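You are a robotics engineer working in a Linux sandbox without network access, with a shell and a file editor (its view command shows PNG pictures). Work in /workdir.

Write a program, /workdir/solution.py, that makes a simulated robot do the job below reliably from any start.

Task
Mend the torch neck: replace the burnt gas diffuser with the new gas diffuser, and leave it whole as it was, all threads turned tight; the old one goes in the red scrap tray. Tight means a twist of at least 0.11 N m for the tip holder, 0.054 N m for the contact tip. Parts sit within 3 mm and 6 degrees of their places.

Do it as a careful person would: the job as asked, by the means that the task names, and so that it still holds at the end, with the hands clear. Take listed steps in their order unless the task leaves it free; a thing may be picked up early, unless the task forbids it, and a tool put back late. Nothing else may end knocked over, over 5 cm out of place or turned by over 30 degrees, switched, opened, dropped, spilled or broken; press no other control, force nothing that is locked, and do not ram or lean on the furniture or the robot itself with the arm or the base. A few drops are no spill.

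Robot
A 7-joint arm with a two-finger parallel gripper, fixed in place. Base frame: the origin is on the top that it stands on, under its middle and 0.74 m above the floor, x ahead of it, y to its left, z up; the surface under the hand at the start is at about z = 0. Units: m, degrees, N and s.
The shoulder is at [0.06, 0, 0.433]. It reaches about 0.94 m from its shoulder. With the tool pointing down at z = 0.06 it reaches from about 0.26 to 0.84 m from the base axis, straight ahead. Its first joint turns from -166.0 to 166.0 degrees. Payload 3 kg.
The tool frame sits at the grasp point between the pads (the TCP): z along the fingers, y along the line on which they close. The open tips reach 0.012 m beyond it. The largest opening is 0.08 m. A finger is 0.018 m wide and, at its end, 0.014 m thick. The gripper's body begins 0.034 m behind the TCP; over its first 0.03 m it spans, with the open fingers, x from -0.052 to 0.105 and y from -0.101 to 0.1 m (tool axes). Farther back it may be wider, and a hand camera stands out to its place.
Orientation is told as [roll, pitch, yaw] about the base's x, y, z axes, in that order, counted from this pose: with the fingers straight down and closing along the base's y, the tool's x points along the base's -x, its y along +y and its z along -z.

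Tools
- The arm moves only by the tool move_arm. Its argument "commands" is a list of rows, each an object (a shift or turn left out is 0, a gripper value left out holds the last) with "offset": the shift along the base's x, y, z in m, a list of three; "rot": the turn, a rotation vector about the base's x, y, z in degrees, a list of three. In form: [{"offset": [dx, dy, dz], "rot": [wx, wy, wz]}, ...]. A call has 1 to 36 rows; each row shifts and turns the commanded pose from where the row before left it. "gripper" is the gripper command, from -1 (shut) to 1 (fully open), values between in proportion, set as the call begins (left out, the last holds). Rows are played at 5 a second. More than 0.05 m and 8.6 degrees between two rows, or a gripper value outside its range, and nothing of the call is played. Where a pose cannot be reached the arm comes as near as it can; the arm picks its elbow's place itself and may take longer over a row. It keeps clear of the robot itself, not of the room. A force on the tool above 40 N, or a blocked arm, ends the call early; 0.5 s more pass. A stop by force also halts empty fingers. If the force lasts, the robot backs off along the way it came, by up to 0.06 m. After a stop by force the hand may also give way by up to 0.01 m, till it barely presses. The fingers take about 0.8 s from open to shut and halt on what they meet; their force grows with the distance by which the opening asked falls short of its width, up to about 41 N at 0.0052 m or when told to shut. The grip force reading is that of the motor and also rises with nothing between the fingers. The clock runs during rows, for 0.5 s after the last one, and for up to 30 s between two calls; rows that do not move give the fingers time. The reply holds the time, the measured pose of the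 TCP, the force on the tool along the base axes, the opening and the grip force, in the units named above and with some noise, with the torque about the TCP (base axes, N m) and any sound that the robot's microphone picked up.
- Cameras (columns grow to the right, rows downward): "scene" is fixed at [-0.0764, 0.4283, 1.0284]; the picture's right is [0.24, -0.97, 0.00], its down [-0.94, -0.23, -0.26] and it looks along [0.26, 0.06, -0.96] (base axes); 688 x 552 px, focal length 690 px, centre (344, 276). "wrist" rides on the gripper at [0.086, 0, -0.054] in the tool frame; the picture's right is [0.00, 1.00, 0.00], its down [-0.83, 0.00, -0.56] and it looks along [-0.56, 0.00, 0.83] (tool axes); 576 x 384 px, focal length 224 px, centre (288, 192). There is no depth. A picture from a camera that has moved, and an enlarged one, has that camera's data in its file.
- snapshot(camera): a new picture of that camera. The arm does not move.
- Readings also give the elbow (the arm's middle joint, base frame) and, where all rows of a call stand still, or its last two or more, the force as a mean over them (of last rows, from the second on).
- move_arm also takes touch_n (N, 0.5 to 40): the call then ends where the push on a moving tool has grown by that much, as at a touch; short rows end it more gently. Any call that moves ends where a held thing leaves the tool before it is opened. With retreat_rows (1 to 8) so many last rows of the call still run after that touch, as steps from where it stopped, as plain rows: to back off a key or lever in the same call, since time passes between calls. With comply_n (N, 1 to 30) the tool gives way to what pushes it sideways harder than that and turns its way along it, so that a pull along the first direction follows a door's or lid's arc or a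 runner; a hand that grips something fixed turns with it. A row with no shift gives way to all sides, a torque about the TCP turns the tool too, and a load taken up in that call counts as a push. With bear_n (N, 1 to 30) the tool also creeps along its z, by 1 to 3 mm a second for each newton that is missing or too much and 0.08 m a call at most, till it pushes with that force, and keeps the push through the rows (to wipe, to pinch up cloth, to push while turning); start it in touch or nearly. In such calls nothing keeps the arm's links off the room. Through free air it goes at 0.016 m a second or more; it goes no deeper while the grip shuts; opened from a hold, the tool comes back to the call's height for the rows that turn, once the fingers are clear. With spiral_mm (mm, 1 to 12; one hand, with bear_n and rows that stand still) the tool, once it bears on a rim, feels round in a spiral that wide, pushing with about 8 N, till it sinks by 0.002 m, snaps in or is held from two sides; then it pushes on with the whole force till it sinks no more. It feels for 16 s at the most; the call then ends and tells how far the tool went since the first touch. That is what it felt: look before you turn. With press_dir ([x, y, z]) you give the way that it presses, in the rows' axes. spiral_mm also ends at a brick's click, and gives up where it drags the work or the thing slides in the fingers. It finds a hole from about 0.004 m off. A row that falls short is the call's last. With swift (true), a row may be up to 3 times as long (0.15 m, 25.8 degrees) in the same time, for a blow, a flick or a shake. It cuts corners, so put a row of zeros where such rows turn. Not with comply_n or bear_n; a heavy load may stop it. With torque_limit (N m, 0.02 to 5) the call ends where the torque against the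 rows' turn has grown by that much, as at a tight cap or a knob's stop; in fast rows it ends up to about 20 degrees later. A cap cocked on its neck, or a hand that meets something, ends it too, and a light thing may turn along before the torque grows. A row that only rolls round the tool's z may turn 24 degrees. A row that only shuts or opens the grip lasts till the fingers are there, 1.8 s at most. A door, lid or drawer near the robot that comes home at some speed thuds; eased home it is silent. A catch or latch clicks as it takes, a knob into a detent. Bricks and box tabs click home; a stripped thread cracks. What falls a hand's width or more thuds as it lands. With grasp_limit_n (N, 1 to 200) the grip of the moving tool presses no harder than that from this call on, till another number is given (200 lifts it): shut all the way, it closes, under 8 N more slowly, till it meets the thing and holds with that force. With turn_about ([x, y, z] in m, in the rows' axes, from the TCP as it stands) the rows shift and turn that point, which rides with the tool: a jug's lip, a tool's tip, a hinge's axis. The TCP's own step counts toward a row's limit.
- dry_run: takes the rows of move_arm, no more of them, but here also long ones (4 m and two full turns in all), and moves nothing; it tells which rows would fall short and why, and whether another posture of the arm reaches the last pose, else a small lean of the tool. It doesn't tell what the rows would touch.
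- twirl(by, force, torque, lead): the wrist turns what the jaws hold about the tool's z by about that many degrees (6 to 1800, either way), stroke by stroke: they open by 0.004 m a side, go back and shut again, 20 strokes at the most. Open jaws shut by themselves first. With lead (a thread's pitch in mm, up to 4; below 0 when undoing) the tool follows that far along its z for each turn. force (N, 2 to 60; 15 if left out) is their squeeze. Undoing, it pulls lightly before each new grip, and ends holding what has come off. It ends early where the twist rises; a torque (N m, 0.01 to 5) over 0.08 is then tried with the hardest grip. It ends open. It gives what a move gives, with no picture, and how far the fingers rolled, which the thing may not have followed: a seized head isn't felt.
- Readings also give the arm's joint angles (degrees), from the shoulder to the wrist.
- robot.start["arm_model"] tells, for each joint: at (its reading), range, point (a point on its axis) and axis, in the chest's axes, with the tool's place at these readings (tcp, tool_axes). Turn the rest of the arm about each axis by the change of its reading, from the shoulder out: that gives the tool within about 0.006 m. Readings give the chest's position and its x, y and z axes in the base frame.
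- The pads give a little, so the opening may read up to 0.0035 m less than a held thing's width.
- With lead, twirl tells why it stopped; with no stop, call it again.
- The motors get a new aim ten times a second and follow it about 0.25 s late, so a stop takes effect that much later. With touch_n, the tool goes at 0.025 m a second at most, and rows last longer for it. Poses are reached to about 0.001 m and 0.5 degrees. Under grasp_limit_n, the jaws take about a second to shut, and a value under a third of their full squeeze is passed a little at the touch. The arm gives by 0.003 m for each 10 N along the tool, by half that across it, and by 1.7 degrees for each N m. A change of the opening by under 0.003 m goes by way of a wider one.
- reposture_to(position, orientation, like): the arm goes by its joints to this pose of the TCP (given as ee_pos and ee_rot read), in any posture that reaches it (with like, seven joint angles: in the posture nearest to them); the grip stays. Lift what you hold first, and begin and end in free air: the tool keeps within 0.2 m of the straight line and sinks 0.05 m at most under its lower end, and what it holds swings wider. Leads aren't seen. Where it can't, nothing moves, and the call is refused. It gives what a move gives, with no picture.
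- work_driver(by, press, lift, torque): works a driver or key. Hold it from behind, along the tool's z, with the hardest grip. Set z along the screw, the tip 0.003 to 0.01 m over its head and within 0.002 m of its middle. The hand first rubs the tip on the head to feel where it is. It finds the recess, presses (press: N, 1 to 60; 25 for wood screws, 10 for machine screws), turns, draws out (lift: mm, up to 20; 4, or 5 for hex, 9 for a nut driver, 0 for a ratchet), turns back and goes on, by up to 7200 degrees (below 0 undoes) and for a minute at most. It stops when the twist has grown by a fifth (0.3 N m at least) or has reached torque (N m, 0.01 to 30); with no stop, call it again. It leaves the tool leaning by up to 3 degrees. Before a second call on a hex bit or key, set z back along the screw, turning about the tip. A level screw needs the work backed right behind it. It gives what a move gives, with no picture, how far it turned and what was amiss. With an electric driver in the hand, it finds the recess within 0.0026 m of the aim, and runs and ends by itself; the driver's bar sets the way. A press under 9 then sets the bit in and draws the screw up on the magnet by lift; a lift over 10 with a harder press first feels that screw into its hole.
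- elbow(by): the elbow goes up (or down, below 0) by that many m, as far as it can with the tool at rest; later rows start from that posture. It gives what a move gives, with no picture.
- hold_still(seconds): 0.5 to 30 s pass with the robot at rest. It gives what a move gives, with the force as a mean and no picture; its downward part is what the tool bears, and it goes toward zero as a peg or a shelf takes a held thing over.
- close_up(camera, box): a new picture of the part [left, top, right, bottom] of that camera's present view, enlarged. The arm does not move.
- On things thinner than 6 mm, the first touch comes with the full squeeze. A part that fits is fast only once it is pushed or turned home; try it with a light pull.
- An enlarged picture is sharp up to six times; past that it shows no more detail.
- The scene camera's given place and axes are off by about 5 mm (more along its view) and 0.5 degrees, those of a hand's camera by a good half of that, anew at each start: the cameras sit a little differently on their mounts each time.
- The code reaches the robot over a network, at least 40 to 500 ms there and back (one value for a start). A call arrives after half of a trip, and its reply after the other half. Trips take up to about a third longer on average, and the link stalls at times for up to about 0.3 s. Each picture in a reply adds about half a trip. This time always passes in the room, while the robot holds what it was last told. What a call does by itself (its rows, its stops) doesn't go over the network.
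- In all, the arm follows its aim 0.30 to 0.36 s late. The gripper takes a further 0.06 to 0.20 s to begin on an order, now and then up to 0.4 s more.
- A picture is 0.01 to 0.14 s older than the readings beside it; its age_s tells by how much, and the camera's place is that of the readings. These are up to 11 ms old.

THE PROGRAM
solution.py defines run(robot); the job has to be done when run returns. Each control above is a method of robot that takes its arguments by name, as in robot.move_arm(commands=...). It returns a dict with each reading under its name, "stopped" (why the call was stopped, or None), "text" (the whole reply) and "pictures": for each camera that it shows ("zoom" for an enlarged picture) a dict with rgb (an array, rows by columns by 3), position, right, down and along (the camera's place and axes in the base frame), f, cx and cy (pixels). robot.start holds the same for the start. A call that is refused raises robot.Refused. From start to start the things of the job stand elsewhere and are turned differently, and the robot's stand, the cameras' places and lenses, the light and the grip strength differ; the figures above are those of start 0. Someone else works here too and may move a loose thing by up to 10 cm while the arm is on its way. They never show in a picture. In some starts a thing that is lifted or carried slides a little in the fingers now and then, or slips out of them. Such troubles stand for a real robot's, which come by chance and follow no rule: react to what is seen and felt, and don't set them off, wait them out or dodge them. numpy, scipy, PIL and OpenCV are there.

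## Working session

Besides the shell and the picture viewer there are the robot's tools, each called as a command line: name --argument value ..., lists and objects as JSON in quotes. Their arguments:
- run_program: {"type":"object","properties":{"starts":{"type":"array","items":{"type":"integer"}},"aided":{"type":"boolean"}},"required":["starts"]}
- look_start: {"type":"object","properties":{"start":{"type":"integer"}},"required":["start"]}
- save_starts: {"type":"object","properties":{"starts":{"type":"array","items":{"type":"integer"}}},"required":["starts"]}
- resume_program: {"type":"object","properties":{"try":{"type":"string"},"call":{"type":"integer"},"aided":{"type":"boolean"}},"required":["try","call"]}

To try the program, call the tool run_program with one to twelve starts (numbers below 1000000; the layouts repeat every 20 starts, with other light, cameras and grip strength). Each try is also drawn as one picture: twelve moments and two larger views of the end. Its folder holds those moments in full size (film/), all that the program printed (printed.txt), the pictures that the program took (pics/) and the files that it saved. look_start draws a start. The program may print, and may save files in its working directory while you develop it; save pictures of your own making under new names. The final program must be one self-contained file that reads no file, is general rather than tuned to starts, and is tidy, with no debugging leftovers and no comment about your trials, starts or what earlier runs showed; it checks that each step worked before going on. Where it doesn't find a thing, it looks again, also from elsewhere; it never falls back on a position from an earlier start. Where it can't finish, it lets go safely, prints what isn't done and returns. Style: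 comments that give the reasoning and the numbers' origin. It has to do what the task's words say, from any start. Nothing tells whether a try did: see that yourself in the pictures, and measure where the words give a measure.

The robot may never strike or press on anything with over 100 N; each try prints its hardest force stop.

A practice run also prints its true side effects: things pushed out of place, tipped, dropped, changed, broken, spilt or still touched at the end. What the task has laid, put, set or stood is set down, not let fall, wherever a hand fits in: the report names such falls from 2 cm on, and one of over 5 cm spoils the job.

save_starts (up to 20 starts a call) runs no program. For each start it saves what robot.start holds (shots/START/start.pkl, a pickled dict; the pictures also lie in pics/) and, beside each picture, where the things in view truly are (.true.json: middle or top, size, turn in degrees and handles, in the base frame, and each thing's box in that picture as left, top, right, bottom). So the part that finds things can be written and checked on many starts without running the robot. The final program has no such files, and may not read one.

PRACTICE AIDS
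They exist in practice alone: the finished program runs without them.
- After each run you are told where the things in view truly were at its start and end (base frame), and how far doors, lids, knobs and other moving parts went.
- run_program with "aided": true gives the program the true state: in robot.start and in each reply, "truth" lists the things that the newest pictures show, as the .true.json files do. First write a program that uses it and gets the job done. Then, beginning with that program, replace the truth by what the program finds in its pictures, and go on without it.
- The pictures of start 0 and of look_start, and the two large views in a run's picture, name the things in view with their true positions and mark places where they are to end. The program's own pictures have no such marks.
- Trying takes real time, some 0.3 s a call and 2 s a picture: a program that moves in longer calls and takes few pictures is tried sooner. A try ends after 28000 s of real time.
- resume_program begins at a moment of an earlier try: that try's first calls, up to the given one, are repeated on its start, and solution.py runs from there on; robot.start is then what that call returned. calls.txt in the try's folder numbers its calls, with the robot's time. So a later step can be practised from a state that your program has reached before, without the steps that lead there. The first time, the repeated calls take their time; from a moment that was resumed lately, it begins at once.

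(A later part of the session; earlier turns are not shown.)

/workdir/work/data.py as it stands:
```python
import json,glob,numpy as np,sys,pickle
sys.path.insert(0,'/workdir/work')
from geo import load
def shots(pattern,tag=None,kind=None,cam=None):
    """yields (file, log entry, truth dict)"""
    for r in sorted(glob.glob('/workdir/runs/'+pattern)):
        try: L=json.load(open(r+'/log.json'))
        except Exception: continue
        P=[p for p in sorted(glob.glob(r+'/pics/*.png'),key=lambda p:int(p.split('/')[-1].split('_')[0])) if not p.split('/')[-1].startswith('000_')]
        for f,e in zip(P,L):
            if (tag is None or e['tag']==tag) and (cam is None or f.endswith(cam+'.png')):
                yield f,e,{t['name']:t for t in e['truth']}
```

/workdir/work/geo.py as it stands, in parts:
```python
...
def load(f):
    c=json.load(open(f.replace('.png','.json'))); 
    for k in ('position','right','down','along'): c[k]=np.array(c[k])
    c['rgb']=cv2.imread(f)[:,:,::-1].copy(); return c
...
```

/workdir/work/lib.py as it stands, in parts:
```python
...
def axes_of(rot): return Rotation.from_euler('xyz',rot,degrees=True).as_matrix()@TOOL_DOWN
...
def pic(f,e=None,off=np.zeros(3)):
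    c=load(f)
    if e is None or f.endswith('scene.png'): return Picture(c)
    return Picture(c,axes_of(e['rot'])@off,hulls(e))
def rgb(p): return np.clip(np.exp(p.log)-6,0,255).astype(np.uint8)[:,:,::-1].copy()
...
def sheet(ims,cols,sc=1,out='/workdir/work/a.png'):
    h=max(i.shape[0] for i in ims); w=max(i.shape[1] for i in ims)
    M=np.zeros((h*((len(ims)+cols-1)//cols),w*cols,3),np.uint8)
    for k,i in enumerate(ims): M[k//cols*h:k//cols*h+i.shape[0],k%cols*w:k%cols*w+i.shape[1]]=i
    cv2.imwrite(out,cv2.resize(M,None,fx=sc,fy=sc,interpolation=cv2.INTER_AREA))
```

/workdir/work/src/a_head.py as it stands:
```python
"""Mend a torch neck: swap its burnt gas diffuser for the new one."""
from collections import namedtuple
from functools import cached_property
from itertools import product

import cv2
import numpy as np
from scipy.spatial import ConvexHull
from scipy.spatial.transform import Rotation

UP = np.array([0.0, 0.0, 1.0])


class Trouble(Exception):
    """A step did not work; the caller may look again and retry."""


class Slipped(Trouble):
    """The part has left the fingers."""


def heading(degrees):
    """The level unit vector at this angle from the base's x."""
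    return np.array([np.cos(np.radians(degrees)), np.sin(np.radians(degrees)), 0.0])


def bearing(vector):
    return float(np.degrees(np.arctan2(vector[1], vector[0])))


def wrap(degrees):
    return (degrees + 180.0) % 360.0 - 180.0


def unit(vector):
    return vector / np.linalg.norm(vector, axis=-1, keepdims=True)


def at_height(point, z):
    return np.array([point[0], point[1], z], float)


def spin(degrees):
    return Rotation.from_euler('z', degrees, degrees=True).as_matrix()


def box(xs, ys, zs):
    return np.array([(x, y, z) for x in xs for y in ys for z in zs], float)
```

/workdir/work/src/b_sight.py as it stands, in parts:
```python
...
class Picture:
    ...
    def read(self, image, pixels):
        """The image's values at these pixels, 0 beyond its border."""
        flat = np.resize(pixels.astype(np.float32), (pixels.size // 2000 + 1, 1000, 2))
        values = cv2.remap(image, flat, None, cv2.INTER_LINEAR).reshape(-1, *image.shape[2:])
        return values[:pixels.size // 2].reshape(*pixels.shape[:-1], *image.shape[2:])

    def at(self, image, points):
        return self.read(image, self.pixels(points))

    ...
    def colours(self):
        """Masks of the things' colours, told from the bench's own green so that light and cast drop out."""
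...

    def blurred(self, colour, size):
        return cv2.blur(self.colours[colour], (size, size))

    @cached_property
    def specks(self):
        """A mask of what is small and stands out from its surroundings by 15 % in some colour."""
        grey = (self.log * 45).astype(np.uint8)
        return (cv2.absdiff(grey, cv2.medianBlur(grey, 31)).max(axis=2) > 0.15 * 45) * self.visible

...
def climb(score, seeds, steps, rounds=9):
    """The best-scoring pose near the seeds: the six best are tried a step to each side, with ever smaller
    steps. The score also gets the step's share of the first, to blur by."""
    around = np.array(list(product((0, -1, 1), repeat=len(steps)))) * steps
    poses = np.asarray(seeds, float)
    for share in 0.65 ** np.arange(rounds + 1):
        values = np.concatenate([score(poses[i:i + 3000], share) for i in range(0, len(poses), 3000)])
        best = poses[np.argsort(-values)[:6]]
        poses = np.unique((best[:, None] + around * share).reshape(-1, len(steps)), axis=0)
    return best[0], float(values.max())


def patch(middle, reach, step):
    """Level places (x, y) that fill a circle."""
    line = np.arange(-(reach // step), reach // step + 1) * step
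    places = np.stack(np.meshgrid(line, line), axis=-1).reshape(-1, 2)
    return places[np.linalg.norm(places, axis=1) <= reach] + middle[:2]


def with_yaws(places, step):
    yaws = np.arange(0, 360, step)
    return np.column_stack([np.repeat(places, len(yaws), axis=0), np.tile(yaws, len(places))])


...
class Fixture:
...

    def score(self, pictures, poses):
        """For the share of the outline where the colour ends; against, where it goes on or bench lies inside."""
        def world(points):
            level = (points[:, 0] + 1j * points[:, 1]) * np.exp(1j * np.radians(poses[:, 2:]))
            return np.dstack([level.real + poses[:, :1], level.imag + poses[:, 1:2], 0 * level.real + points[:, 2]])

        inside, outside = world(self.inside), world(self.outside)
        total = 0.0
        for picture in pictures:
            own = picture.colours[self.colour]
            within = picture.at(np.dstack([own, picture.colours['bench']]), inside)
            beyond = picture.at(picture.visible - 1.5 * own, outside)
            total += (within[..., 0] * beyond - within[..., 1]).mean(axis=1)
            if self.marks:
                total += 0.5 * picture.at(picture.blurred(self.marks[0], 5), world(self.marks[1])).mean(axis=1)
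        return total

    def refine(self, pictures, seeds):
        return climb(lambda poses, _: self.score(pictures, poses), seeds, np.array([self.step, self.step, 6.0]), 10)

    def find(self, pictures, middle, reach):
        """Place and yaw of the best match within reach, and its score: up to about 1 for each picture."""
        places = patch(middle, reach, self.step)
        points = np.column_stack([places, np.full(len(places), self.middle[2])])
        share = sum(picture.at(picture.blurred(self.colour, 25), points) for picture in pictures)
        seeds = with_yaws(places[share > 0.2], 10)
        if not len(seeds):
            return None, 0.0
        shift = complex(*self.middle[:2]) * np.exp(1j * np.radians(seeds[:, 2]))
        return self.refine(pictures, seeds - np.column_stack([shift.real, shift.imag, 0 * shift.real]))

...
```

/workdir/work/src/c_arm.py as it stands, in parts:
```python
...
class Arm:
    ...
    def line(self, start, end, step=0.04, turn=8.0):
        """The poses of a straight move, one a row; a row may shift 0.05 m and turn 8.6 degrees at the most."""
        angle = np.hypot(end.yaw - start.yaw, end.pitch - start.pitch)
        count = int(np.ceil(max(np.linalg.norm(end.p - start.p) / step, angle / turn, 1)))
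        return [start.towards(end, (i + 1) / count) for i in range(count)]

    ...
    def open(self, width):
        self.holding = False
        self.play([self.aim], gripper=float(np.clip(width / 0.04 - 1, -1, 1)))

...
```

View /workdir/work/a.png

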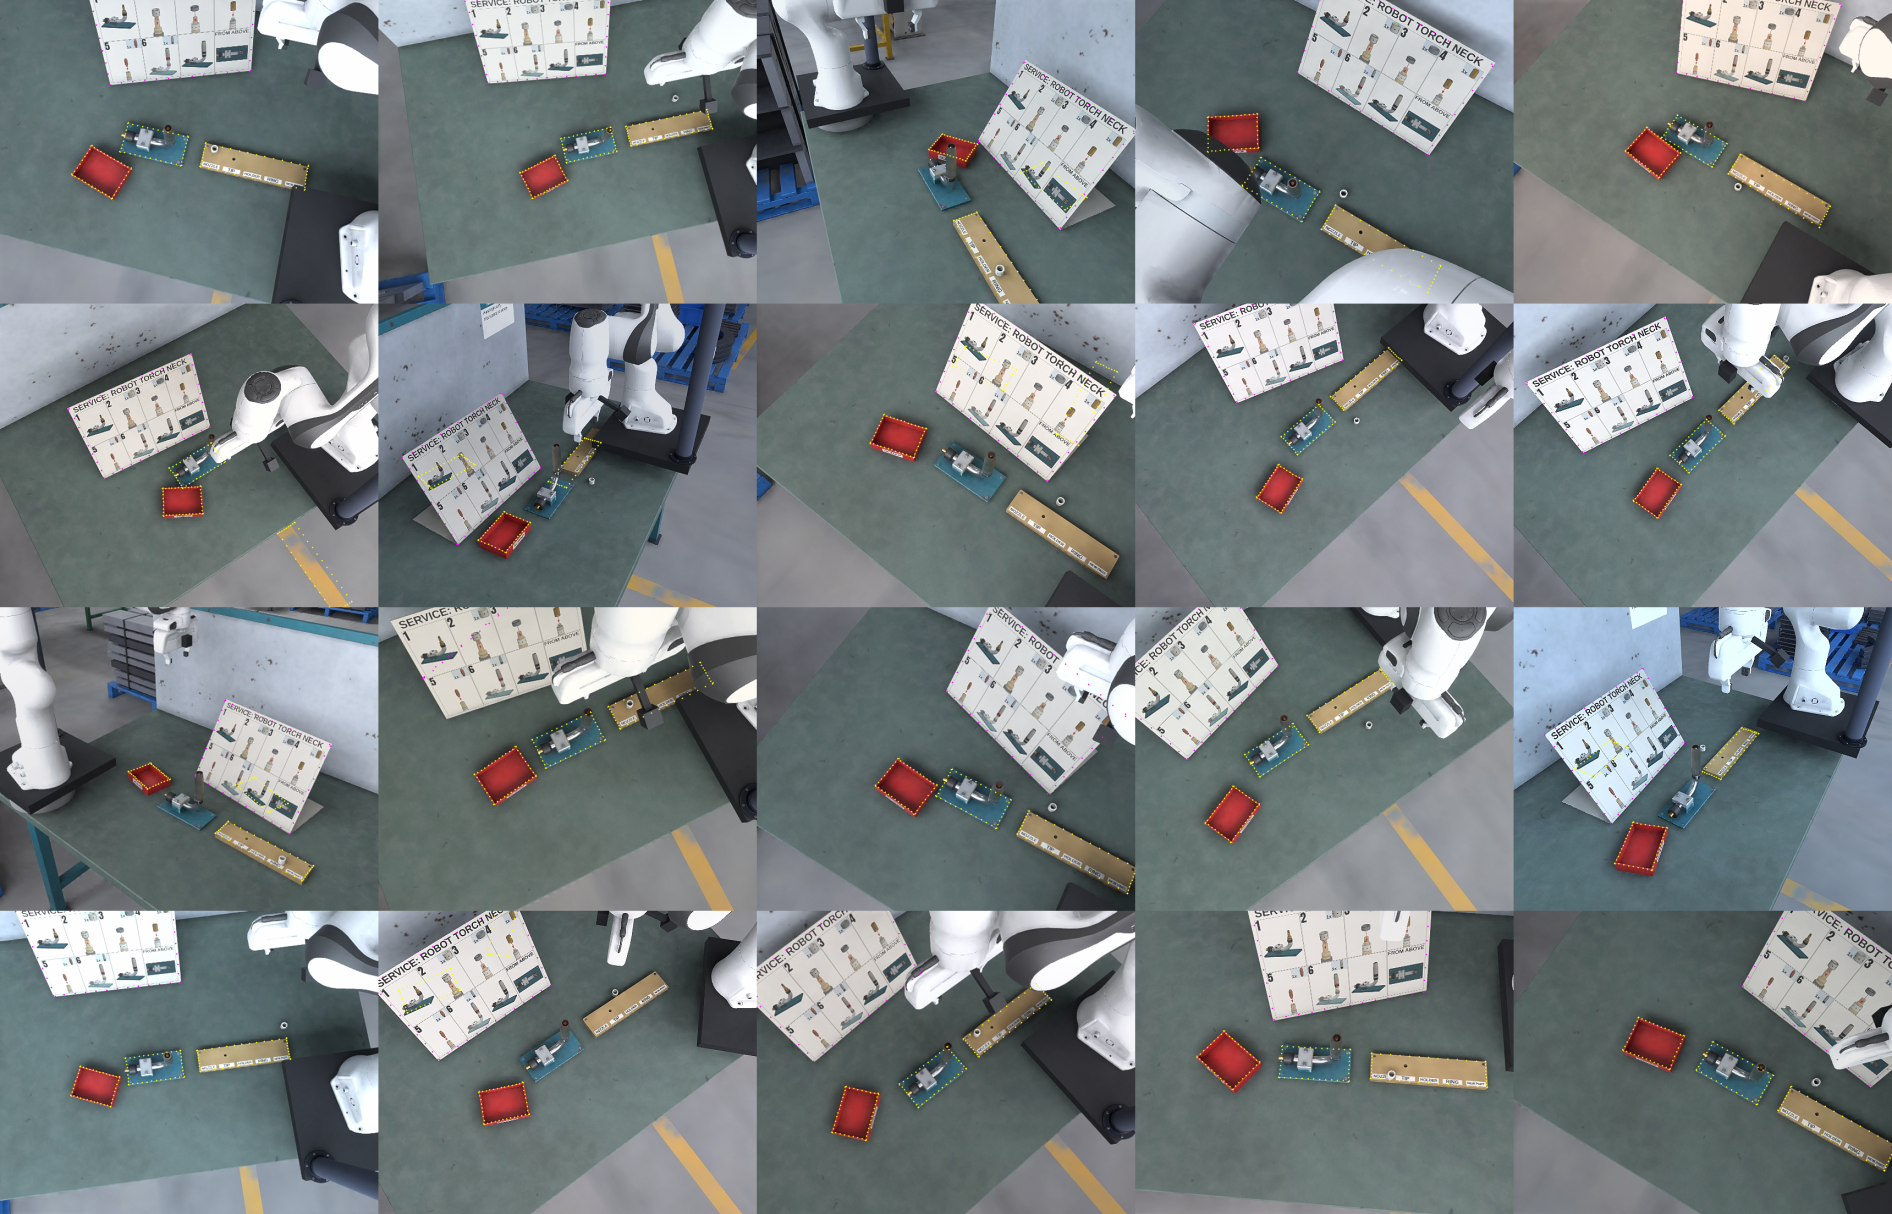

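```bash
cd /workdir/work && python - <<'E'
s=open('src/b_sight.py').read()
a=s.index("        inside, outside = world(self.inside)"); b=s.index("    def refine(")
s=s[:a]+'''        inside, outside = world(self.inside), world(self.outside)
        total = 0.0
        for picture in pictures:
            own, pale, bench = (picture.colours[name] for name in (self.colour, 'white', 'bench'))
            within = picture.at(np.dstack([own, bench]), inside)
            beyond = picture.at(picture.visible - np.maximum(1.5 * own, pale), outside)
            marked = picture.at(picture.blurred(self.marks[0], 5), world(self.marks[1])).mean(axis=1) if self.marks else 1
            total += (within[..., 0] * beyond).mean(axis=1) * (0.3 + 0.7 * marked) - within[..., 1].mean(axis=1) / 2
        return total

'''+s[b:]
s=s.replace("""        best = poses[np.argsort(-values)[:6]]
""","""        best = poses[np.argsort(-values)[:4 + int(60 * share ** 2)]]
""").replace("the six best are tried a step to each side, with ever smaller\n    steps.","the best are tried a step to each side, ever fewer of them and with\n    ever smaller steps.")
open('src/b_sight.py','w').write(s)
E
BOTH=1 python t_lay.py ; python t_lay.py s
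```

```text
021_start0 torch [4. 3.] 0 s0.57 | rack [7. 6.] 0 s0.50 | tray [4. 1.] 0 s0.58 | leaf [  4. -92.] 0 s0.60 3.7s
021_start1 torch [ 5. -0.] 0 s0.58 | rack [6. 4.] 0 s0.52 | tray [4. 1.] 1 s0.55 s0.12 3.9s
021_start2 torch [-2. -3.] -0 s0.59 | rack [-8. -1.] -0 s0.53 | tray [ 2. -3.] -1 s0.40 | leaf [ -5. -95.] 1 s0.70 3.9s
022_start10 torch [-5.  1.] -0 s0.57 | rack [-6.  4.] -0 s0.48 | tray [-5. -2.] 0 s0.40 | leaf [-586. -623.] -123 s0.11 4.2s
022_start11 torch [-3. -4.] 0 s0.63 | rack [-3.  3.] -0 s0.56 | tray [ -1. -10.] 1 s0.56 | leaf [ 690. -466.] 112 s0.09 3.4s
022_start12 torch [-2.  1.] 0 s0.58 | rack [-0.  4.] 0 s0.55 | tray [-1. -2.] -0 s0.59 | leaf [ -13. -103.] 1 s0.64 3.4s
022_start13 torch [-1. -3.] 0 s0.54 | rack [ 3. -6.] -1 s0.46 | tray [ 1. -6.] 1 s0.34 | leaf [  5. -80.] -0 s0.55 4.1s
022_start14 torch [ 4. -1.] 1 s0.59 | rack [8. 3.] -1 s0.48 | tray [ 3. -6.] -0 s0.39 | leaf [ 659. -170.] 85 s0.10 4.6s
022_start15 torch [-2.  4.] -0 s0.56 | rack [-1.  7.] -1 s0.47 | tray [-1.  2.] 0 s0.52 s0.13 3.9s
022_start3 torch [2. 4.] 0 s0.59 | rack [3. 7.] -1 s0.52 | tray [1. 1.] -2 s0.31 s0.34 4.1s
022_start4 torch [ 1. -2.] 0 s0.53 | rack [4. 3.] 0 s0.53 | tray [ 1. -5.] 0 s0.64 s0.47 3.7s
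022_start5 torch [ 1. -3.] 0 s0.56 | rack [6. 1.] 0 s0.44 | tray [ 1. -4.] 0 s0.58 | leaf [ -1. -93.] -0 s1.13 6.1s
022_start6 torch [-0.  3.] 1 s0.60 | rack [1. 7.] -0 s0.52 | tray [-1.  2.] -0 s0.45 | leaf [ -3. -99.] 1 s0.91 5.9s
022_start9 torch [-1. -3.] -0 s0.56 | rack [ 3. -4.] -1 s0.47 | tray [-1. -4.] -1 s0.52 | leaf [  2. -99.] 1 s0.73 5.8s
0 torch [ 4. -3.] 1 s0.54 | rack [ 6. -0.] 1 s0.52 | tray [ 4. -6.] -0 s0.68 s0.35 2.8s
1 torch [6. 3.] 0 s0.54 | rack [7. 7.] -1 s0.52 | tray [ 7. -0.] 0 s0.77 s0.31 2.6s
2 torch [-1. -4.] 0 s0.33 | rack [-6. -0.] 0 s0.42 | tray [-8.  0.] 1 s0.31 s0.33 2.7s
3 torch [-12.   0.] 1 s0.56 | rack [-10.   2.] 1 s0.36 | tray [-14.  -2.] 0 s0.44 s0.40 2.0s
4 torch [-7. -3.] 0 s0.49 | rack [-5.  1.] 0 s0.55 | tray [-6. -6.] 0 s0.56 s0.29 2.2s
5 torch [2. 2.] 1 s0.35 | rack [-486.  162.] 90 s0.11 | tray [1. 1.] -0 s0.61 s0.07 2.4s
6 torch [-3. 13.] 2 s0.34 | rack [-4. 28.] -1 s0.38 | tray [-4.  6.] -1 s0.29 s0.39 3.1s
7 torch [-1. -6.] 1 s0.48 | rack [ 0. -5.] -0 s0.56 | tray [-1. -7.] 0 s0.47 | leaf [  4. -97.] -1 s0.49 2.3s
8 torch [10. -3.] 1 s0.38 | rack [14.  1.] 1 s0.44 | tray [ 8. -6.] 0 s0.70 s0.38 2.5s
9 torch [2. 6.] 0 s0.49 | rack [5. 7.] 0 s0.42 | tray [0. 5.] -0 s0.71 s0.52 2.7s
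10 torch [  3. -12.] 1 s0.37 | rack [ 1. -6.] 0 s0.42 | tray [-1. -7.] -1 s0.27 s0.05 3.1s
11 torch [-5. -3.] 1 s0.50 | rack [-2.  2.] 1 s0.37 | tray [-6. -6.] 1 s0.71 s0.04 2.3s
12 torch [-5. 14.] 1 s0.48 | rack [ 0. 15.] 1 s0.51 | tray [-5. 12.] 0 s0.57 | leaf [ -13. -104.] 0 s0.32 2.3s
13 torch [ -1. -16.] 1 s0.48 | rack [  4. -19.] 0 s0.43 | tray [ -4. -15.] 0 s0.65 s0.42 2.4s
14 torch [-16.   5.] 2 s0.38 | rack [-23.  17.] 0 s0.39 | tray [-17.  -1.] -0 s0.43 s0.05 3.2s
15 torch [1. 1.] 0 s0.62 | rack [1. 3.] -0 s0.56 | tray [2. 1.] -0 s0.68 s0.37 2.7s
16 torch [465. -38.] -170 s0.04 | rack [ 470. -287.] 75 s0.03 | tray [14. -4.] 0 s0.66 s0.50 1.9s
17 torch [ 9. 16.] 0 s0.43 | rack [ 6. 20.] 0 s0.46 | tray [ 8. 15.] 0 s0.63 s0.37 3.1s
18 torch [  5. -13.] 1 s0.45 | rack [  5. -13.] -0 s0.54 | tray [  4. -14.] -0 s0.63 | leaf [  2. -82.] -1 s0.43 2.3s
19 torch [2. 4.] -0 s0.56 | rack [4. 4.] -1 s0.44 | tray [4. 2.] -1 s0.60 | leaf [ -1. -94.] 0 s0.25 2.1s
```

```bash
cd /workdir/work && python - <<'E'
s=open('src/b_sight.py').read()
s=s.replace("def score(self, pictures, poses):","def score(self, pictures, poses, share):")
s=s.replace("lambda poses, _: self.score(pictures, poses), seeds","partial(self.score, pictures), seeds")
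s=s.replace("""            marked = picture.at(picture.blurred(self.marks[0], 5), world(self.marks[1])).mean(axis=1) if self.marks else 1
            total += (within[..., 0] * beyond).mean(axis=1) * (0.3 + 0.7 * marked) - within[..., 1].mean(axis=1) / 2
""","""            outline = (within[..., 0] * beyond).mean(axis=1)
            if self.marks:
                colour, points = self.marks
                outline *= 0.2 + 0.8 * picture.at(picture.near(colour, 2 + 12 * share), world(points)).mean(axis=1)
            total += outline - within[..., 1].mean(axis=1) / 4
""")
s=s.replace('''    def blurred(self, colour, size):
        return cv2.blur(self.colours[colour], (size, size))
''','''    def near(self, colour, pixels):
        """A mask of the places within so many pixels of that colour."""
        return cv2.dilate(self.colours[colour], np.ones((2 * int(pixels) + 1,) * 2))
''')
s=s.replace("""        share = sum(picture.at(picture.blurred(self.colour, 25), points) for picture in pictures)
        seeds = with_yaws(places[share > 0.2], 10)
""","""        seen = sum(picture.at(picture.near(self.colour, 15), points) for picture in pictures)
        seeds = with_yaws(places[seen > 0.5], 10)
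""")
open('src/b_sight.py','w').write(s)
s=open('src/a_head.py').read()
s=s.replace("import cached_property","import cached_property, partial")
open('src/a_head.py','w').write(s)
E
BOTH=1 python t_lay.py | cut -c1-50,105- ; python t_lay.py s
```

```text
021_start0 torch [5. 3.] 0 s0.62 | rack [7. 6.] 0 86 5.6s
021_start1 torch [ 5. -0.] 0 s0.64 | rack [6. 4.] 
021_start2 torch [-2. -3.] -0 s0.66 | rack [-8. -1.] 1 s0.82 5.5s
022_start10 torch [-5.  1.] -0 s0.64 | rack [-6.  00.] -1 s0.54 6.9s
022_start11 torch [-3. -4.] 0 s0.70 | rack [-3.  302.] 1 s0.54 5.2s
022_start12 torch [-2.  1.] 0 s0.67 | rack [-0.  402.] 1 s0.97 6.3s
022_start13 torch [-1. -2.] 0 s0.59 | rack [ 3. -6] 0 s0.82 7.1s
022_start14 torch [ 4. -1.] 1 s0.68 | rack [8. 3.]] -0 s0.68 6.3s
022_start15 torch [-2.  4.] 0 s0.63 | rack [-1.  7
022_start3 torch [2. 4.] 0 s0.65 | rack [4. 7.] -1
022_start4 torch [ 1. -2.] 0 s0.58 | rack [4. 3.] 
022_start5 torch [ 1. -3.] -0 s0.61 | rack [6. 1.]0 s1.67 7.2s
022_start6 torch [-0.  3.] 1 s0.64 | rack [1. 7.] 1 s1.31 8.6s
022_start9 torch [-1. -3.] -0 s0.64 | rack [ 3. -4.] 1 s1.06 7.4s
0 torch [ 4. -2.] 0 s0.63 | rack [1. 0.] 0 s0.53 | tray [ 4. -5.] -0 s0.68 s0.51 5.2s
1 torch [6. 3.] 0 s0.60 | rack [7. 7.] -1 s0.53 | tray [7. 0.] -0 s0.77 s0.50 5.2s
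2 torch [-1. -4.] 0 s0.43 | rack [-7.  0.] 0 s0.42 | tray [-8.  0.] 1 s0.31 s0.39 6.4s
3 torch [-12.   0.] 0 s0.60 | rack [-9.  2.] 0 s0.36 | tray [-15.  -2.] 1 s0.44 s0.50 4.0s
4 torch [-7. -3.] 0 s0.60 | rack [-5.  1.] 1 s0.56 | tray [-6. -7.] 0 s0.56 s0.45 4.5s
5 torch [2. 2.] 1 s0.44 | rack [-486.  162.] 90 s0.11 | tray [1. 1.] -0 s0.61 s0.84 5.9s
6 torch [-4. 14.] 2 s0.47 | rack [-4. 27.] -1 s0.38 | tray [-4.  8.] -0 s0.29 s0.54 8.0s
7 torch [-1. -6.] 1 s0.60 | rack [ 0. -5.] 0 s0.57 | tray [-1. -7.] 0 s0.47 | leaf [  5. -94.] -0 s0.72 5.6s
8 torch [11. -3.] 1 s0.51 | rack [14.  1.] 1 s0.45 | tray [ 8. -6.] 0 s0.70 s0.56 5.8s
9 torch [1. 5.] 0 s0.60 | rack [5. 7.] 0 s0.41 | tray [0. 5.] -0 s0.71 s0.73 5.9s
10 torch [  2. -12.] 1 s0.45 | rack [ 1. -6.] 0 s0.43 | tray [-1. -7.] -1 s0.27 s0.09 6.6s
11 torch [-5. -3.] 1 s0.63 | rack [-2.  3.] 1 s0.38 | tray [-5. -6.] 1 s0.71 s0.22 4.6s
12 torch [-4. 14.] 0 s0.57 | rack [ 0. 15.] 1 s0.52 | tray [-5. 11.] 0 s0.57 | leaf [ -14. -102.] 1 s0.46 4.9s
13 torch [ -1. -16.] 1 s0.60 | rack [  4. -20.] 0 s0.44 | tray [ -4. -14.] 0 s0.65 s0.59 5.5s
14 torch [-17.   6.] 2 s0.54 | rack [-17.  17.] -0 s0.40 | tray [-17.  -1.] -0 s0.43 s0.35 6.7s
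15 torch [1. 1.] 0 s0.65 | rack [1. 3.] -0 s0.56 | tray [2. 0.] -0 s0.68 s0.53 5.1s
16 torch [16. -3.] 2 s0.52 | rack [17. -1.] 0 s0.51 | tray [14. -4.] 0 s0.66 s0.68 6.5s
17 torch [ 9. 16.] -1 s0.53 | rack [ 6. 20.] -0 s0.46 | tray [ 9. 15.] 0 s0.63 s0.47 5.5s
18 torch [  4. -14.] 1 s0.54 | rack [  5. -13.] -0 s0.54 | tray [  5. -14.] -0 s0.63 | leaf [  4. -79.] -0 s0.53 4.6s
19 torch [2. 2.] 0 s0.64 | rack [5. 4.] -1 s0.44 | tray [4. 2.] -1 s0.60 | leaf [ -0. -94.] 0 s0.30 4.3s
```

```bash
cd /workdir/work && cat > src/b_parts.py <<'E'
# ---------------------------------------------------------------- the torch's parts

class Part:
    """A turned part. Its profile is a list of (radius, height over its foot), as measured in enlarged pictures;
    seat is its foot's height on the torch, grip the TCP's height over its foot, width what the jaws then read."""

    def __init__(self, name, profile, bores, seat, grip, width):
        self.name, self.seat, self.grip, self.width = name, seat, grip, width
        self.radius, self.height = np.max(profile, axis=0)
        self.foot, self.axis = None, UP
        # Samples along the sides: radius, height, slope, length, left or right.
        flanks = []
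        for (r0, z0), (r1, z1) in zip(profile, profile[1:]):
            count = int(np.ceil((z1 - z0) / 0.004))
            flanks += [(r0 + (r1 - r0) * share, z0 + (z1 - z0) * share, (r1 - r0) / (z1 - z0), (z1 - z0) / count, side)
                       for share in (np.arange(count) + 0.5) / max(count, 1) for side in (-1, 1)]
        self.flanks = np.array(flanks).T
        # Samples round the end faces: radius, height, angle, the way the face looks, whether it is a bore.
        circles = [(*profile[0], -1, 0), (*profile[-1], 1, 0), (bores[0], 0, -1, 1), (bores[1], self.height, 1, 1)]
        self.circles = np.array([(r, z, angle, facing, bore) for r, z, facing, bore in circles if r
                                 for angle in np.linspace(-np.pi, np.pi, 20, endpoint=False) + np.pi / 20]).T

    def outline(self, feet, axes, eye):
        """For each pose, the part's edges as seen from the eye: short strokes (middles, vectors), none if hidden."""
        high = ((eye - feet) * axes).sum(axis=1, keepdims=True)
        aside = eye - feet - high * axes
        far = np.linalg.norm(aside, axis=1, keepdims=True) + 1e-9
        frame = np.stack([aside / far, np.cross(axes, aside / far), axes], axis=1)
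        # A side shows as an edge where its tangent plane passes through the eye.
        r, z, slope, length, side = self.flanks
        cos = (r + slope * (high - z)) / far
        sin = side * np.sqrt(np.clip(1 - cos ** 2, 0, 1))
        middles = [np.dstack([r * cos, r * sin, z + 0 * cos])]
        strokes = [np.dstack([slope * cos, slope * sin, 1 + 0 * cos]) * (length * (abs(cos) < 1))[..., None]]
        r, z, angle, facing, bore = self.circles
        cos, sin = np.cos(angle), np.sin(angle)
        shown = (facing * (high - z) > 0.2 * far) | ((bore == 0) & (cos * far > r))
        middles.append(np.column_stack([r * cos, r * sin, z]) + 0 * far[..., None])
        strokes.append(np.column_stack([-sin, cos, 0 * r]) * (r * np.pi / 10 * shown)[..., None])
        return feet[:, None] + np.hstack(middles) @ frame, np.hstack(strokes) @ frame

    def match(self, picture, feet, axes, blur):
        """How well the picture's edges run along the outline: about 0 in clutter, 0.5 to 0.8 on the part."""
        middles, strokes = self.outline(feet, axes + 0 * feet, picture.eye)
        pixels = picture.pixels(middles)
        strokes = (picture.pixels(middles + strokes) - pixels) @ np.array([1, 1j])
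        length = abs(strokes) + 1e-9
        edges = picture.read(picture.edges(blur), pixels) @ np.array([1, 1j])
        return -(edges.conj() * strokes ** 2 / length).real.sum(axis=1) / length.sum(axis=1)

    def points(self, foot, axis):
        """Points on a cylinder round the part."""
        across = unit(np.cross(axis, (0.6, 0.8, 0.01)))
        return np.array([foot + z * axis + self.radius * (np.cos(a) * across + np.sin(a) * np.cross(axis, across))
                         for z in np.linspace(0, self.height, 2 + int(self.height / 0.015))
                         for a in np.arange(8) * np.pi / 4])


def torch_parts():
    """Nozzle, tip holder with its contact tip, spatter ring, burnt diffuser, new diffuser. The fingertips stay
    0.0015 m clear of what a short part stands on, and the palm 0.006 m clear of a long part's top."""
    collar = [(0.0092, 0.0), (0.0092, 0.016)]
    return (Part('nozzle', [(0.0130, 0.0), (0.0130, 0.066), (0.0105, 0.097)], (0.0105, 0.008), 0.084, 0.072, 0.0263),
            Part('tip holder', [(0.0086, 0.0), (0.0086, 0.024), (0.0072, 0.026), (0.006, 0.026), (0.006, 0.046),
                                (0.0035, 0.054)], (0.005, 0), 0.125, 0.026, 0.0165),
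            Part('spatter ring', [(0.0092, 0.0), (0.0092, 0.009)], (0.007, 0.007), 0.116, 0.0135, 0.018),
            Part('burnt diffuser', collar, (0.007, 0.007), 0.1, 0.014, 0.018),
            Part('new diffuser', collar, (0.007, 0.007), 0.1, 0.014, 0.018))


E
cat >> lib.py <<'E'
def draw(im,p,part,foot,axis,col=(0,255,255)):
    m,s=part.outline(np.array([foot],float),np.array([axis],float),p.eye)
    for a,b in zip(p.pixels(m[0]-s[0]*.25),p.pixels(m[0]+s[0]*.25)):
        if np.linalg.norm(a-b)>0: cv2.line(im,tuple((a*8).round().astype(int)),tuple((b*8).round().astype(int)),col,1,cv2.LINE_AA,3)
def ppm(p,P): return p.focal/np.linalg.norm(P-p.eye)
def stand(p,part,guess,reach,step=.002):
    k=ppm(p,guess); z=guess[2]
    return climb(lambda q,share: part.match(p,np.column_stack([q,0*q[:,0]+z]),UP,k*max(.0012*share,.00025)),patch(guess,reach,step),np.array([step,step]))
NOZ,HOLD,RING,OLD,NEW=torch_parts()
E
cat > t_cal.py <<'E'
from lib import *
import collections
R=collections.defaultdict(list); ims=[]
for f,e,t in shots('02[12]*','nozzle',cam='zoom'):
    p=pic(f,e); T=at_height(t['gas nozzle']['centre'],.084)
    q,s=stand(p,NOZ,T,.015); R[f.split('/')[3]].append((axes_of(e['rot']),q,s,T))
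    im=rgb(p); draw(im,p,NOZ,at_height(q,.084),UP); ims.append(im)
OFF={}
for k,v in R.items():
    A=np.vstack([np.hstack([np.eye(2),-a[:2,:2]]) for a,q,s,T in v]); b=np.concatenate([q for a,q,s,T in v])
    x=np.linalg.lstsq(A,b,rcond=None)[0]; OFF[k]=np.r_[x[2:],0]
    print(k,'axis err',((x[:2]-v[0][3][:2])*1000).round(2),'off',(x[2:]*1000).round(2),'res',(abs(A@x-b).max()*1000).round(2),[round(s,2) for a,q,s,T in v])
pickle.dump(OFF,open('off.pkl','wb'))
sheet(ims[::7],3,1)
E
python t_cal.py
```

```text
021_start0 axis err [ 0.74 -0.33] off [ 3.32 -1.24] res 0.07 [0.6, 0.61, 0.51]
021_start1 axis err [-0.44 -0.66] off [2.73 1.93] res 0.21 [0.58, 0.7, 0.51]
021_start2 axis err [-0.99 -0.88] off [-1.62  0.13] res 0.22 [0.6, 0.65, 0.65]
022_start10 axis err [-0.07  0.87] off [-2.89 -2.8 ] res 0.2 [0.56, 0.53, 0.55]
022_start11 axis err [-0.29 -0.05] off [-1.87  2.95] res 0.11 [0.42, 0.48, 0.44]
022_start12 axis err [-0.17  0.88] off [-4.07  1.02] res 0.06 [0.68, 0.68, 0.57]
022_start13 axis err [ 0.12 -0.78] off [-2.53 -1.9 ] res 0.13 [0.6, 0.49, 0.5]
022_start14 axis err [0.43 0.22] off [-0.64  1.03] res 0.11 [0.69, 0.77, 0.62]
022_start15 axis err [-0.17 -0.62] off [-1.27 -3.09] res 0.1 [0.65, 0.65, 0.52]
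022_start3 axis err [-0.78 -0.26] off [-0.34 -1.21] res 0.09 [0.64, 0.7, 0.55]
022_start4 axis err [ 0.1  -0.66] off [-2.15  1.1 ] res 0.17 [0.65, 0.66, 0.59]
022_start5 axis err [-0.91 -0.16] off [2.26 1.94] res 0.32 [0.49, 0.53, 0.5]
022_start6 axis err [-0.18  0.48] off [-1.31 -1.2 ] res 0.09 [0.6, 0.68, 0.57]
022_start9 axis err [-0.55 -0.33] off [0.06 0.06] res 0.13 [0.57, 0.71, 0.6]
```

View /workdir/work/a.png

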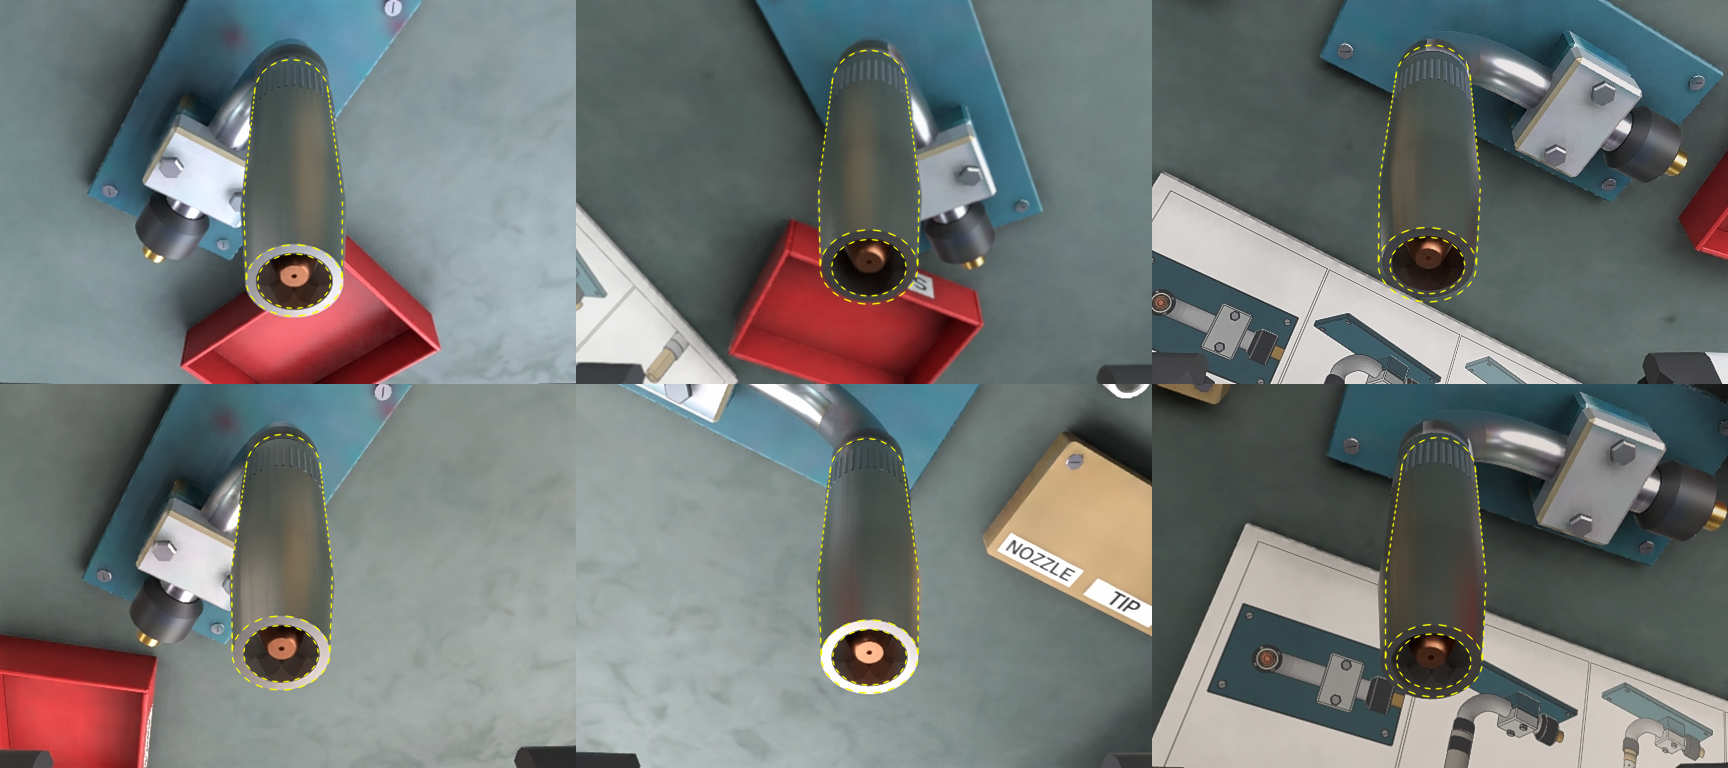

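```bash
cd /workdir/work && cat > t_prof.py <<'E'
from lib import *
OFF=pickle.load(open('off.pkl','rb'))
def tune(make,x,items,steps):
    def total(x):
        part=make(x); return np.mean([stand(p,part,g,.0025,.001)[1] for p,g in items])
    x=np.array(x); best=total(x); print(x,best)
    for rnd in range(2):
        for i,st in enumerate(steps):
            for sg in (1,-1):
                while True:
                    y=x.copy(); y[i]+=sg*st; v=total(y)
                    if v>best+1e-4: x,best=y,v
                    else: break
        print(x,best)
N=[(pic(f,e,OFF[f.split('/')[3]]),at_height(t['gas nozzle']['centre'],.084)) for f,e,t in shots('02[12]*','nozzle',cam='zoom')][::4]
tune(lambda x: Part('n',[(x[0],0),(x[0],x[1]),(x[2],.097)],(0,x[3]),0,0,0),[.013,.066,.0105,.008],N,[.0002,.003,.0002,.0002])
D=[(pic(f,e,OFF[f.split('/')[3]]),np.array(t['new gas diffuser']['centre'])-UP*.008) for f,e,t in shots('02[12]*','new',cam='zoom')]
D=[d for d in D if np.all(abs(d[0].pixels(d[1])-d[0].centre)<2000) and np.all((d[0].pixels(d[1])>50)&(d[0].pixels(d[1])<d[0].size-50))][::3]
tune(lambda x: Part('n',[(x[0],0),(x[0],x[1])],(x[2],x[2]),0,0,0),[.0092,.016,.007],D,[.0002,.0004,.0002])
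E
python t_prof.py
```

```text
[0.013  0.066  0.0105 0.008 ] 0.6181579271336466
[0.0134 0.069  0.0105 0.0082] 0.6557177889480257
[0.0132 0.069  0.0105 0.0082] 0.6560621458032453
[0.0092 0.016  0.007 ] 0.7059820049971796
[0.0094 0.0156 0.007 ] 0.7204861194241645
[0.0094 0.0156 0.007 ] 0.7204861194241645
```

```bash
cd /workdir/work && python - <<'E'
s=open('src/b_parts.py').read()
s=s.replace("[(0.0130, 0.0), (0.0130, 0.066), (0.0105, 0.097)], (0.0105, 0.008)","[(0.0133, 0.0), (0.0133, 0.069), (0.0105, 0.097)], (0.0105, 0.0082)")
s=s.replace("collar = [(0.0092, 0.0), (0.0092, 0.016)]","collar = [(0.0094, 0.0), (0.0094, 0.0158)]").replace("[(0.0092, 0.0), (0.0092, 0.009)]","[(0.0094, 0.0), (0.0094, 0.009)]")
s=s.replace('''    def points(self, foot, axis):''','''    def resting(self, poses, floor):
        """Feet and axes for poses on the floor: (x, y) stands, (x, y, yaw) lies with its middle there."""
        places = np.column_stack([poses[:, :2], floor(poses[:, :2])])
        if poses.shape[1] == 2:
            return places, UP + 0 * places
        axes = np.column_stack([np.cos(np.radians(poses[:, 2])), np.sin(np.radians(poses[:, 2])), 0 * poses[:, 2]])
        return places + self.radius * UP - axes * self.height / 2, axes

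    def fit(self, picture, middle, reach, floor, lying=False):
        """The best match within reach of that place, standing or lying on the floor (a height for each place)."""
        sharp = picture.focal / np.linalg.norm(middle - picture.eye)
        seeds, steps = patch(middle, reach, 0.002), [0.002, 0.002]
        if lying:
            turn = 180 / round(self.height / 0.003 + 6)
            seeds, steps = with_yaws(patch(middle, reach, 0.003), turn), [0.003, 0.003, turn]
        pose, score = climb(lambda poses, share: self.match(picture, *self.resting(poses, floor),
                                                            sharp * max(0.0012 * share, 0.00025)), seeds, steps)
        (foot,), (axis,) = self.resting(pose[None], floor)
        return Sighting(score, foot, axis)

    def suspects(self, picture, middle, reach, floor):
        """The places in a wide picture that look most like the part, each 0.02 m from the others."""
        places = patch(middle, reach, 0.003)
        feet = np.column_stack([places, floor(places)])
        found = []
        for rise, turns in ((self.height, None), (self.radius, 20 if self.height < 0.03 else 10)):
            poses = places[picture.at(picture.specks, feet + rise * UP) > 0.5]
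            poses = with_yaws(poses, turns) if turns else poses
            found += [np.column_stack([some[:, :2], self.match(picture, *self.resting(some, floor), 0.8)])
                      for some in np.array_split(poses, len(poses) // 3000 + 1) if len(some)]
        found = np.vstack(found + [np.zeros((0, 3))])
        while len(found):
            best = found[found[:, 2].argmax()]
            yield at_height(best, floor(best[None, :2])[0]), best[2]
            found = found[np.linalg.norm(found[:, :2] - best[:2], axis=1) > 0.02]

    def points(self, foot, axis):''')
s=s.replace("class Part:","Sighting = namedtuple('Sighting', 'score foot axis')\n\n\nclass Part:")
open('src/b_parts.py','w').write(s)
s=open('src/b_sight.py').read()
s=s.replace("return (cv2.absdiff(grey, cv2.medianBlur(grey, 31)).max(axis=2) > 0.15 * 45) * self.visible","odd = cv2.absdiff(grey, cv2.medianBlur(grey, 31)).max(axis=2) > 0.15 * 45\n        return cv2.morphologyEx(odd * self.visible, cv2.MORPH_CLOSE, np.ones((9, 9)))")
s=s.replace("repeat=len(steps)))) * steps","repeat=len(steps)))) * np.array(steps)").replace("np.array([self.step, self.step, 6.0]), 10)","[self.step, self.step, 6.0], 10)")
open('src/b_sight.py','w').write(s)
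E
cat >> lib.py <<'E'
def floor_of(t):
    T=at_height(t['gas nozzle']['centre'],0) if 'tip holder' not in t else at_height(t['contact tip']['centre'],0); u=t['contact tip' if 'contact tip' in t else 'gas nozzle']['yaw']+180
    def floor(q):
        l=(np.column_stack([q,0*q[:,0]])-T)@spin(u)
        return np.where((abs(l[:,0]+.237)<.145)&(abs(l[:,1])<.035),.014,np.where((abs(l[:,0]-.0485)<.089)&(abs(l[:,1])<.044),.006,0.))
    return floor,T
E
cat > t_new.py <<'E'
from lib import *
import time,itertools
OFF=pickle.load(open('off.pkl','rb'))
for f,e,t in shots('02[12]*','survey',cam='wrist'):
    p=pic(f,e,OFF[f.split('/')[3]]); floor,T=floor_of(t); t0=time.time()
    if 'new gas diffuser' not in t: continue
    c=np.array(t['new gas diffuser']['centre'])
    S=list(itertools.islice(NEW.suspects(p,T,.5,floor),25))
    k=[i for i,(q,s) in enumerate(S) if np.linalg.norm((q-c)[:2])<.012]
    print(f.split('/')[3],k,[round(s,2) for q,s in S[:6]],[round(S[i][1],2) for i in k],'vis',p.at(p.visible,c[None]),f'{time.time()-t0:.1f}s')
for f,e,t in shots('02[12]*','new',cam='zoom'):
    p=pic(f,e,OFF[f.split('/')[3]]); floor,T=floor_of(t); c=np.array(t['new gas diffuser']['centre'])-UP*.008; t0=time.time()
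    a=NEW.fit(p,c,.025,floor); r=RING.fit(p,c,.025,floor); l=NEW.fit(p,c,.012,floor,True)
    print(f.split('/')[3],((a.foot-c)*1000).round(1),round(a.score,2),'as ring',round(r.score,2),'lying',round(l.score,2),f'{time.time()-t0:.1f}s')
E
python t_new.py
```

```text
021_start0 [1] [np.float64(0.79), np.float64(0.68), np.float64(0.56), np.float64(0.53), np.float64(0.52), np.float64(0.5)] [np.float64(0.68)] vis [1.] 6.3s
021_start1 [] [np.float64(0.73), np.float64(0.56), np.float64(0.54), np.float64(0.52), np.float64(0.49), np.float64(0.49)] [] vis [0.1074] 6.9s
021_start2 [2] [np.float64(0.77), np.float64(0.59), np.float64(0.58), np.float64(0.54), np.float64(0.53), np.float64(0.49)] [np.float64(0.58)] vis [1.] 5.9s
022_start10 [2] [np.float64(0.77), np.float64(0.54), np.float64(0.52), np.float64(0.52), np.float64(0.51), np.float64(0.49)] [np.float64(0.52)] vis [1.] 5.7s
022_start11 [1] [np.float64(0.81), np.float64(0.67), np.float64(0.57), np.float64(0.52), np.float64(0.52), np.float64(0.52)] [np.float64(0.67)] vis [1.] 7.3s
022_start12 [0] [np.float64(0.76), np.float64(0.72), np.float64(0.55), np.float64(0.55), np.float64(0.55), np.float64(0.53)] [np.float64(0.76)] vis [1.] 9.4s
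022_start13 [] [np.float64(0.63), np.float64(0.56), np.float64(0.54), np.float64(0.54), np.float64(0.49), np.float64(0.49)] [] vis [0.] 7.6s
022_start14 [] [np.float64(0.71), np.float64(0.56), np.float64(0.55), np.float64(0.53), np.float64(0.5), np.float64(0.5)] [] vis [0.] 7.7s
022_start15 [1] [np.float64(0.78), np.float64(0.64), np.float64(0.55), np.float64(0.54), np.float64(0.51), np.float64(0.49)] [np.float64(0.64)] vis [1.] 5.8s
022_start3 [1] [np.float64(0.76), np.float64(0.73), np.float64(0.58), np.float64(0.51), np.float64(0.5), np.float64(0.49)] [np.float64(0.73)] vis [1.] 6.9s
022_start4 [1] [np.float64(0.77), np.float64(0.69), np.float64(0.57), np.float64(0.51), np.float64(0.51), np.float64(0.51)] [np.float64(0.69)] vis [1.] 5.7s
022_start5 [] [np.float64(0.76), np.float64(0.57), np.float64(0.53), np.float64(0.52), np.float64(0.5), np.float64(0.49)] [] vis [0.] 7.9s
022_start6 [1] [np.float64(0.74), np.float64(0.62), np.float64(0.53), np.float64(0.53), np.float64(0.53), np.float64(0.52)] [np.float64(0.62)] vis [1.] 7.4s
022_start9 [1] [np.float64(0.78), np.float64(0.58), np.float64(0.57), np.float64(0.49), np.float64(0.48), np.float64(0.48)] [np.float64(0.58)] vis [1.] 6.3s
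021_start0 [ 0.8 -0.4  0. ] 0.71 as ring 0.5 lying 0.41 0.3s
021_start0 [0.4 0.  0. ] 0.71 as ring 0.49 lying 0.45 0.3s
021_start0 [ 0.2 -0.2  0. ] 0.71 as ring 0.51 lying 0.41 0.3s
021_start1 [-0.9 -0.8  0. ] 0.77 as ring 0.53 lying 0.48 0.3s
021_start1 [-1.3 -1.1  0. ] 0.76 as ring 0.51 lying 0.49 0.3s
021_start1 [-1. -1.  0.] 0.74 as ring 0.51 lying 0.47 0.4s
021_start2 [-0.7 -0.8  0. ] 0.7 as ring 0.64 lying 0.4 0.3s
021_start2 [  7.9 -21.    0. ] 0.04 as ring 0.05 lying 0.05 0.3s
021_start2 [-0.8 -0.6  0. ] 0.7 as ring 0.6 lying 0.47 0.3s
021_start2 [-0.2 -1.3  0. ] 0.7 as ring 0.58 lying 0.47 0.3s
022_start10 [-0.5  0.5  0. ] 0.71 as ring 0.52 lying 0.43 0.4s
022_start10 [-0.3  0.3  0. ] 0.77 as ring 0.54 lying 0.42 0.4s
022_start10 [0.  0.2 0. ] 0.79 as ring 0.57 lying 0.43 0.3s
022_start11 [-0.6 -1.   0. ] 0.48 as ring 0.65 lying 0.45 0.3s
022_start11 [-0.4 -0.5  0. ] 0.51 as ring 0.65 lying 0.52 0.4s
022_start11 [-0.6  0.1  0. ] 0.5 as ring 0.64 lying 0.43 0.3s
022_start12 [-0.   1.2  0. ] 0.69 as ring 0.61 lying 0.44 0.4s
022_start12 [-0.1  0.8  0. ] 0.68 as ring 0.59 lying 0.46 0.3s
022_start12 [-0.5  1.   0. ] 0.64 as ring 0.58 lying 0.46 0.4s
022_start13 [ 0.  -0.5  0. ] 0.73 as ring 0.5 lying 0.46 0.4s
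022_start13 [-0.6 -0.8  0. ] 0.75 as ring 0.51 lying 0.47 0.4s
022_start13 [ 0.  -0.6  0. ] 0.75 as ring 0.5 lying 0.47 0.4s
022_start14 [0.5 0.3 0. ] 0.74 as ring 0.52 lying 0.49 0.4s
022_start14 [0.8 0.8 0. ] 0.74 as ring 0.5 lying 0.47 0.3s
022_start14 [0.8 0.2 0. ] 0.73 as ring 0.5 lying 0.47 0.3s
022_start15 [-0.7 -0.2  0. ] 0.78 as ring 0.51 lying 0.47 0.3s
022_start15 [-0.1 -0.3  0. ] 0.77 as ring 0.52 lying 0.44 0.3s
022_start15 [-0.4  0.2  0. ] 0.78 as ring 0.5 lying 0.45 0.3s
022_start3 [-1.1 -0.1  0. ] 0.78 as ring 0.52 lying 0.48 0.3s
022_start3 [-1.2  0.5  0. ] 0.81 as ring 0.54 lying 0.53 0.3s
022_start5 [-0.9 -0.5  0. ] 0.74 as ring 0.47 lying 0.46 0.3s
022_start5 [-1.5 -1.   0. ] 0.72 as ring 0.48 lying 0.4 0.3s
022_start5 [-1.2 -1.5  0. ] 0.39 as ring 0.34 lying 0.24 0.4s
022_start5 [-0.7 -0.4  0. ] 0.75 as ring 0.47 lying 0.46 0.3s
022_start6 [ -5.8 -24.7   0. ] 0.02 as ring 0.02 lying 0.03 0.4s
022_start6 [-0.3  0.7  0. ] 0.81 as ring 0.64 lying 0.48 0.4s
022_start6 [-0.5  0.6  0. ] 0.8 as ring 0.63 lying 0.43 0.3s
```

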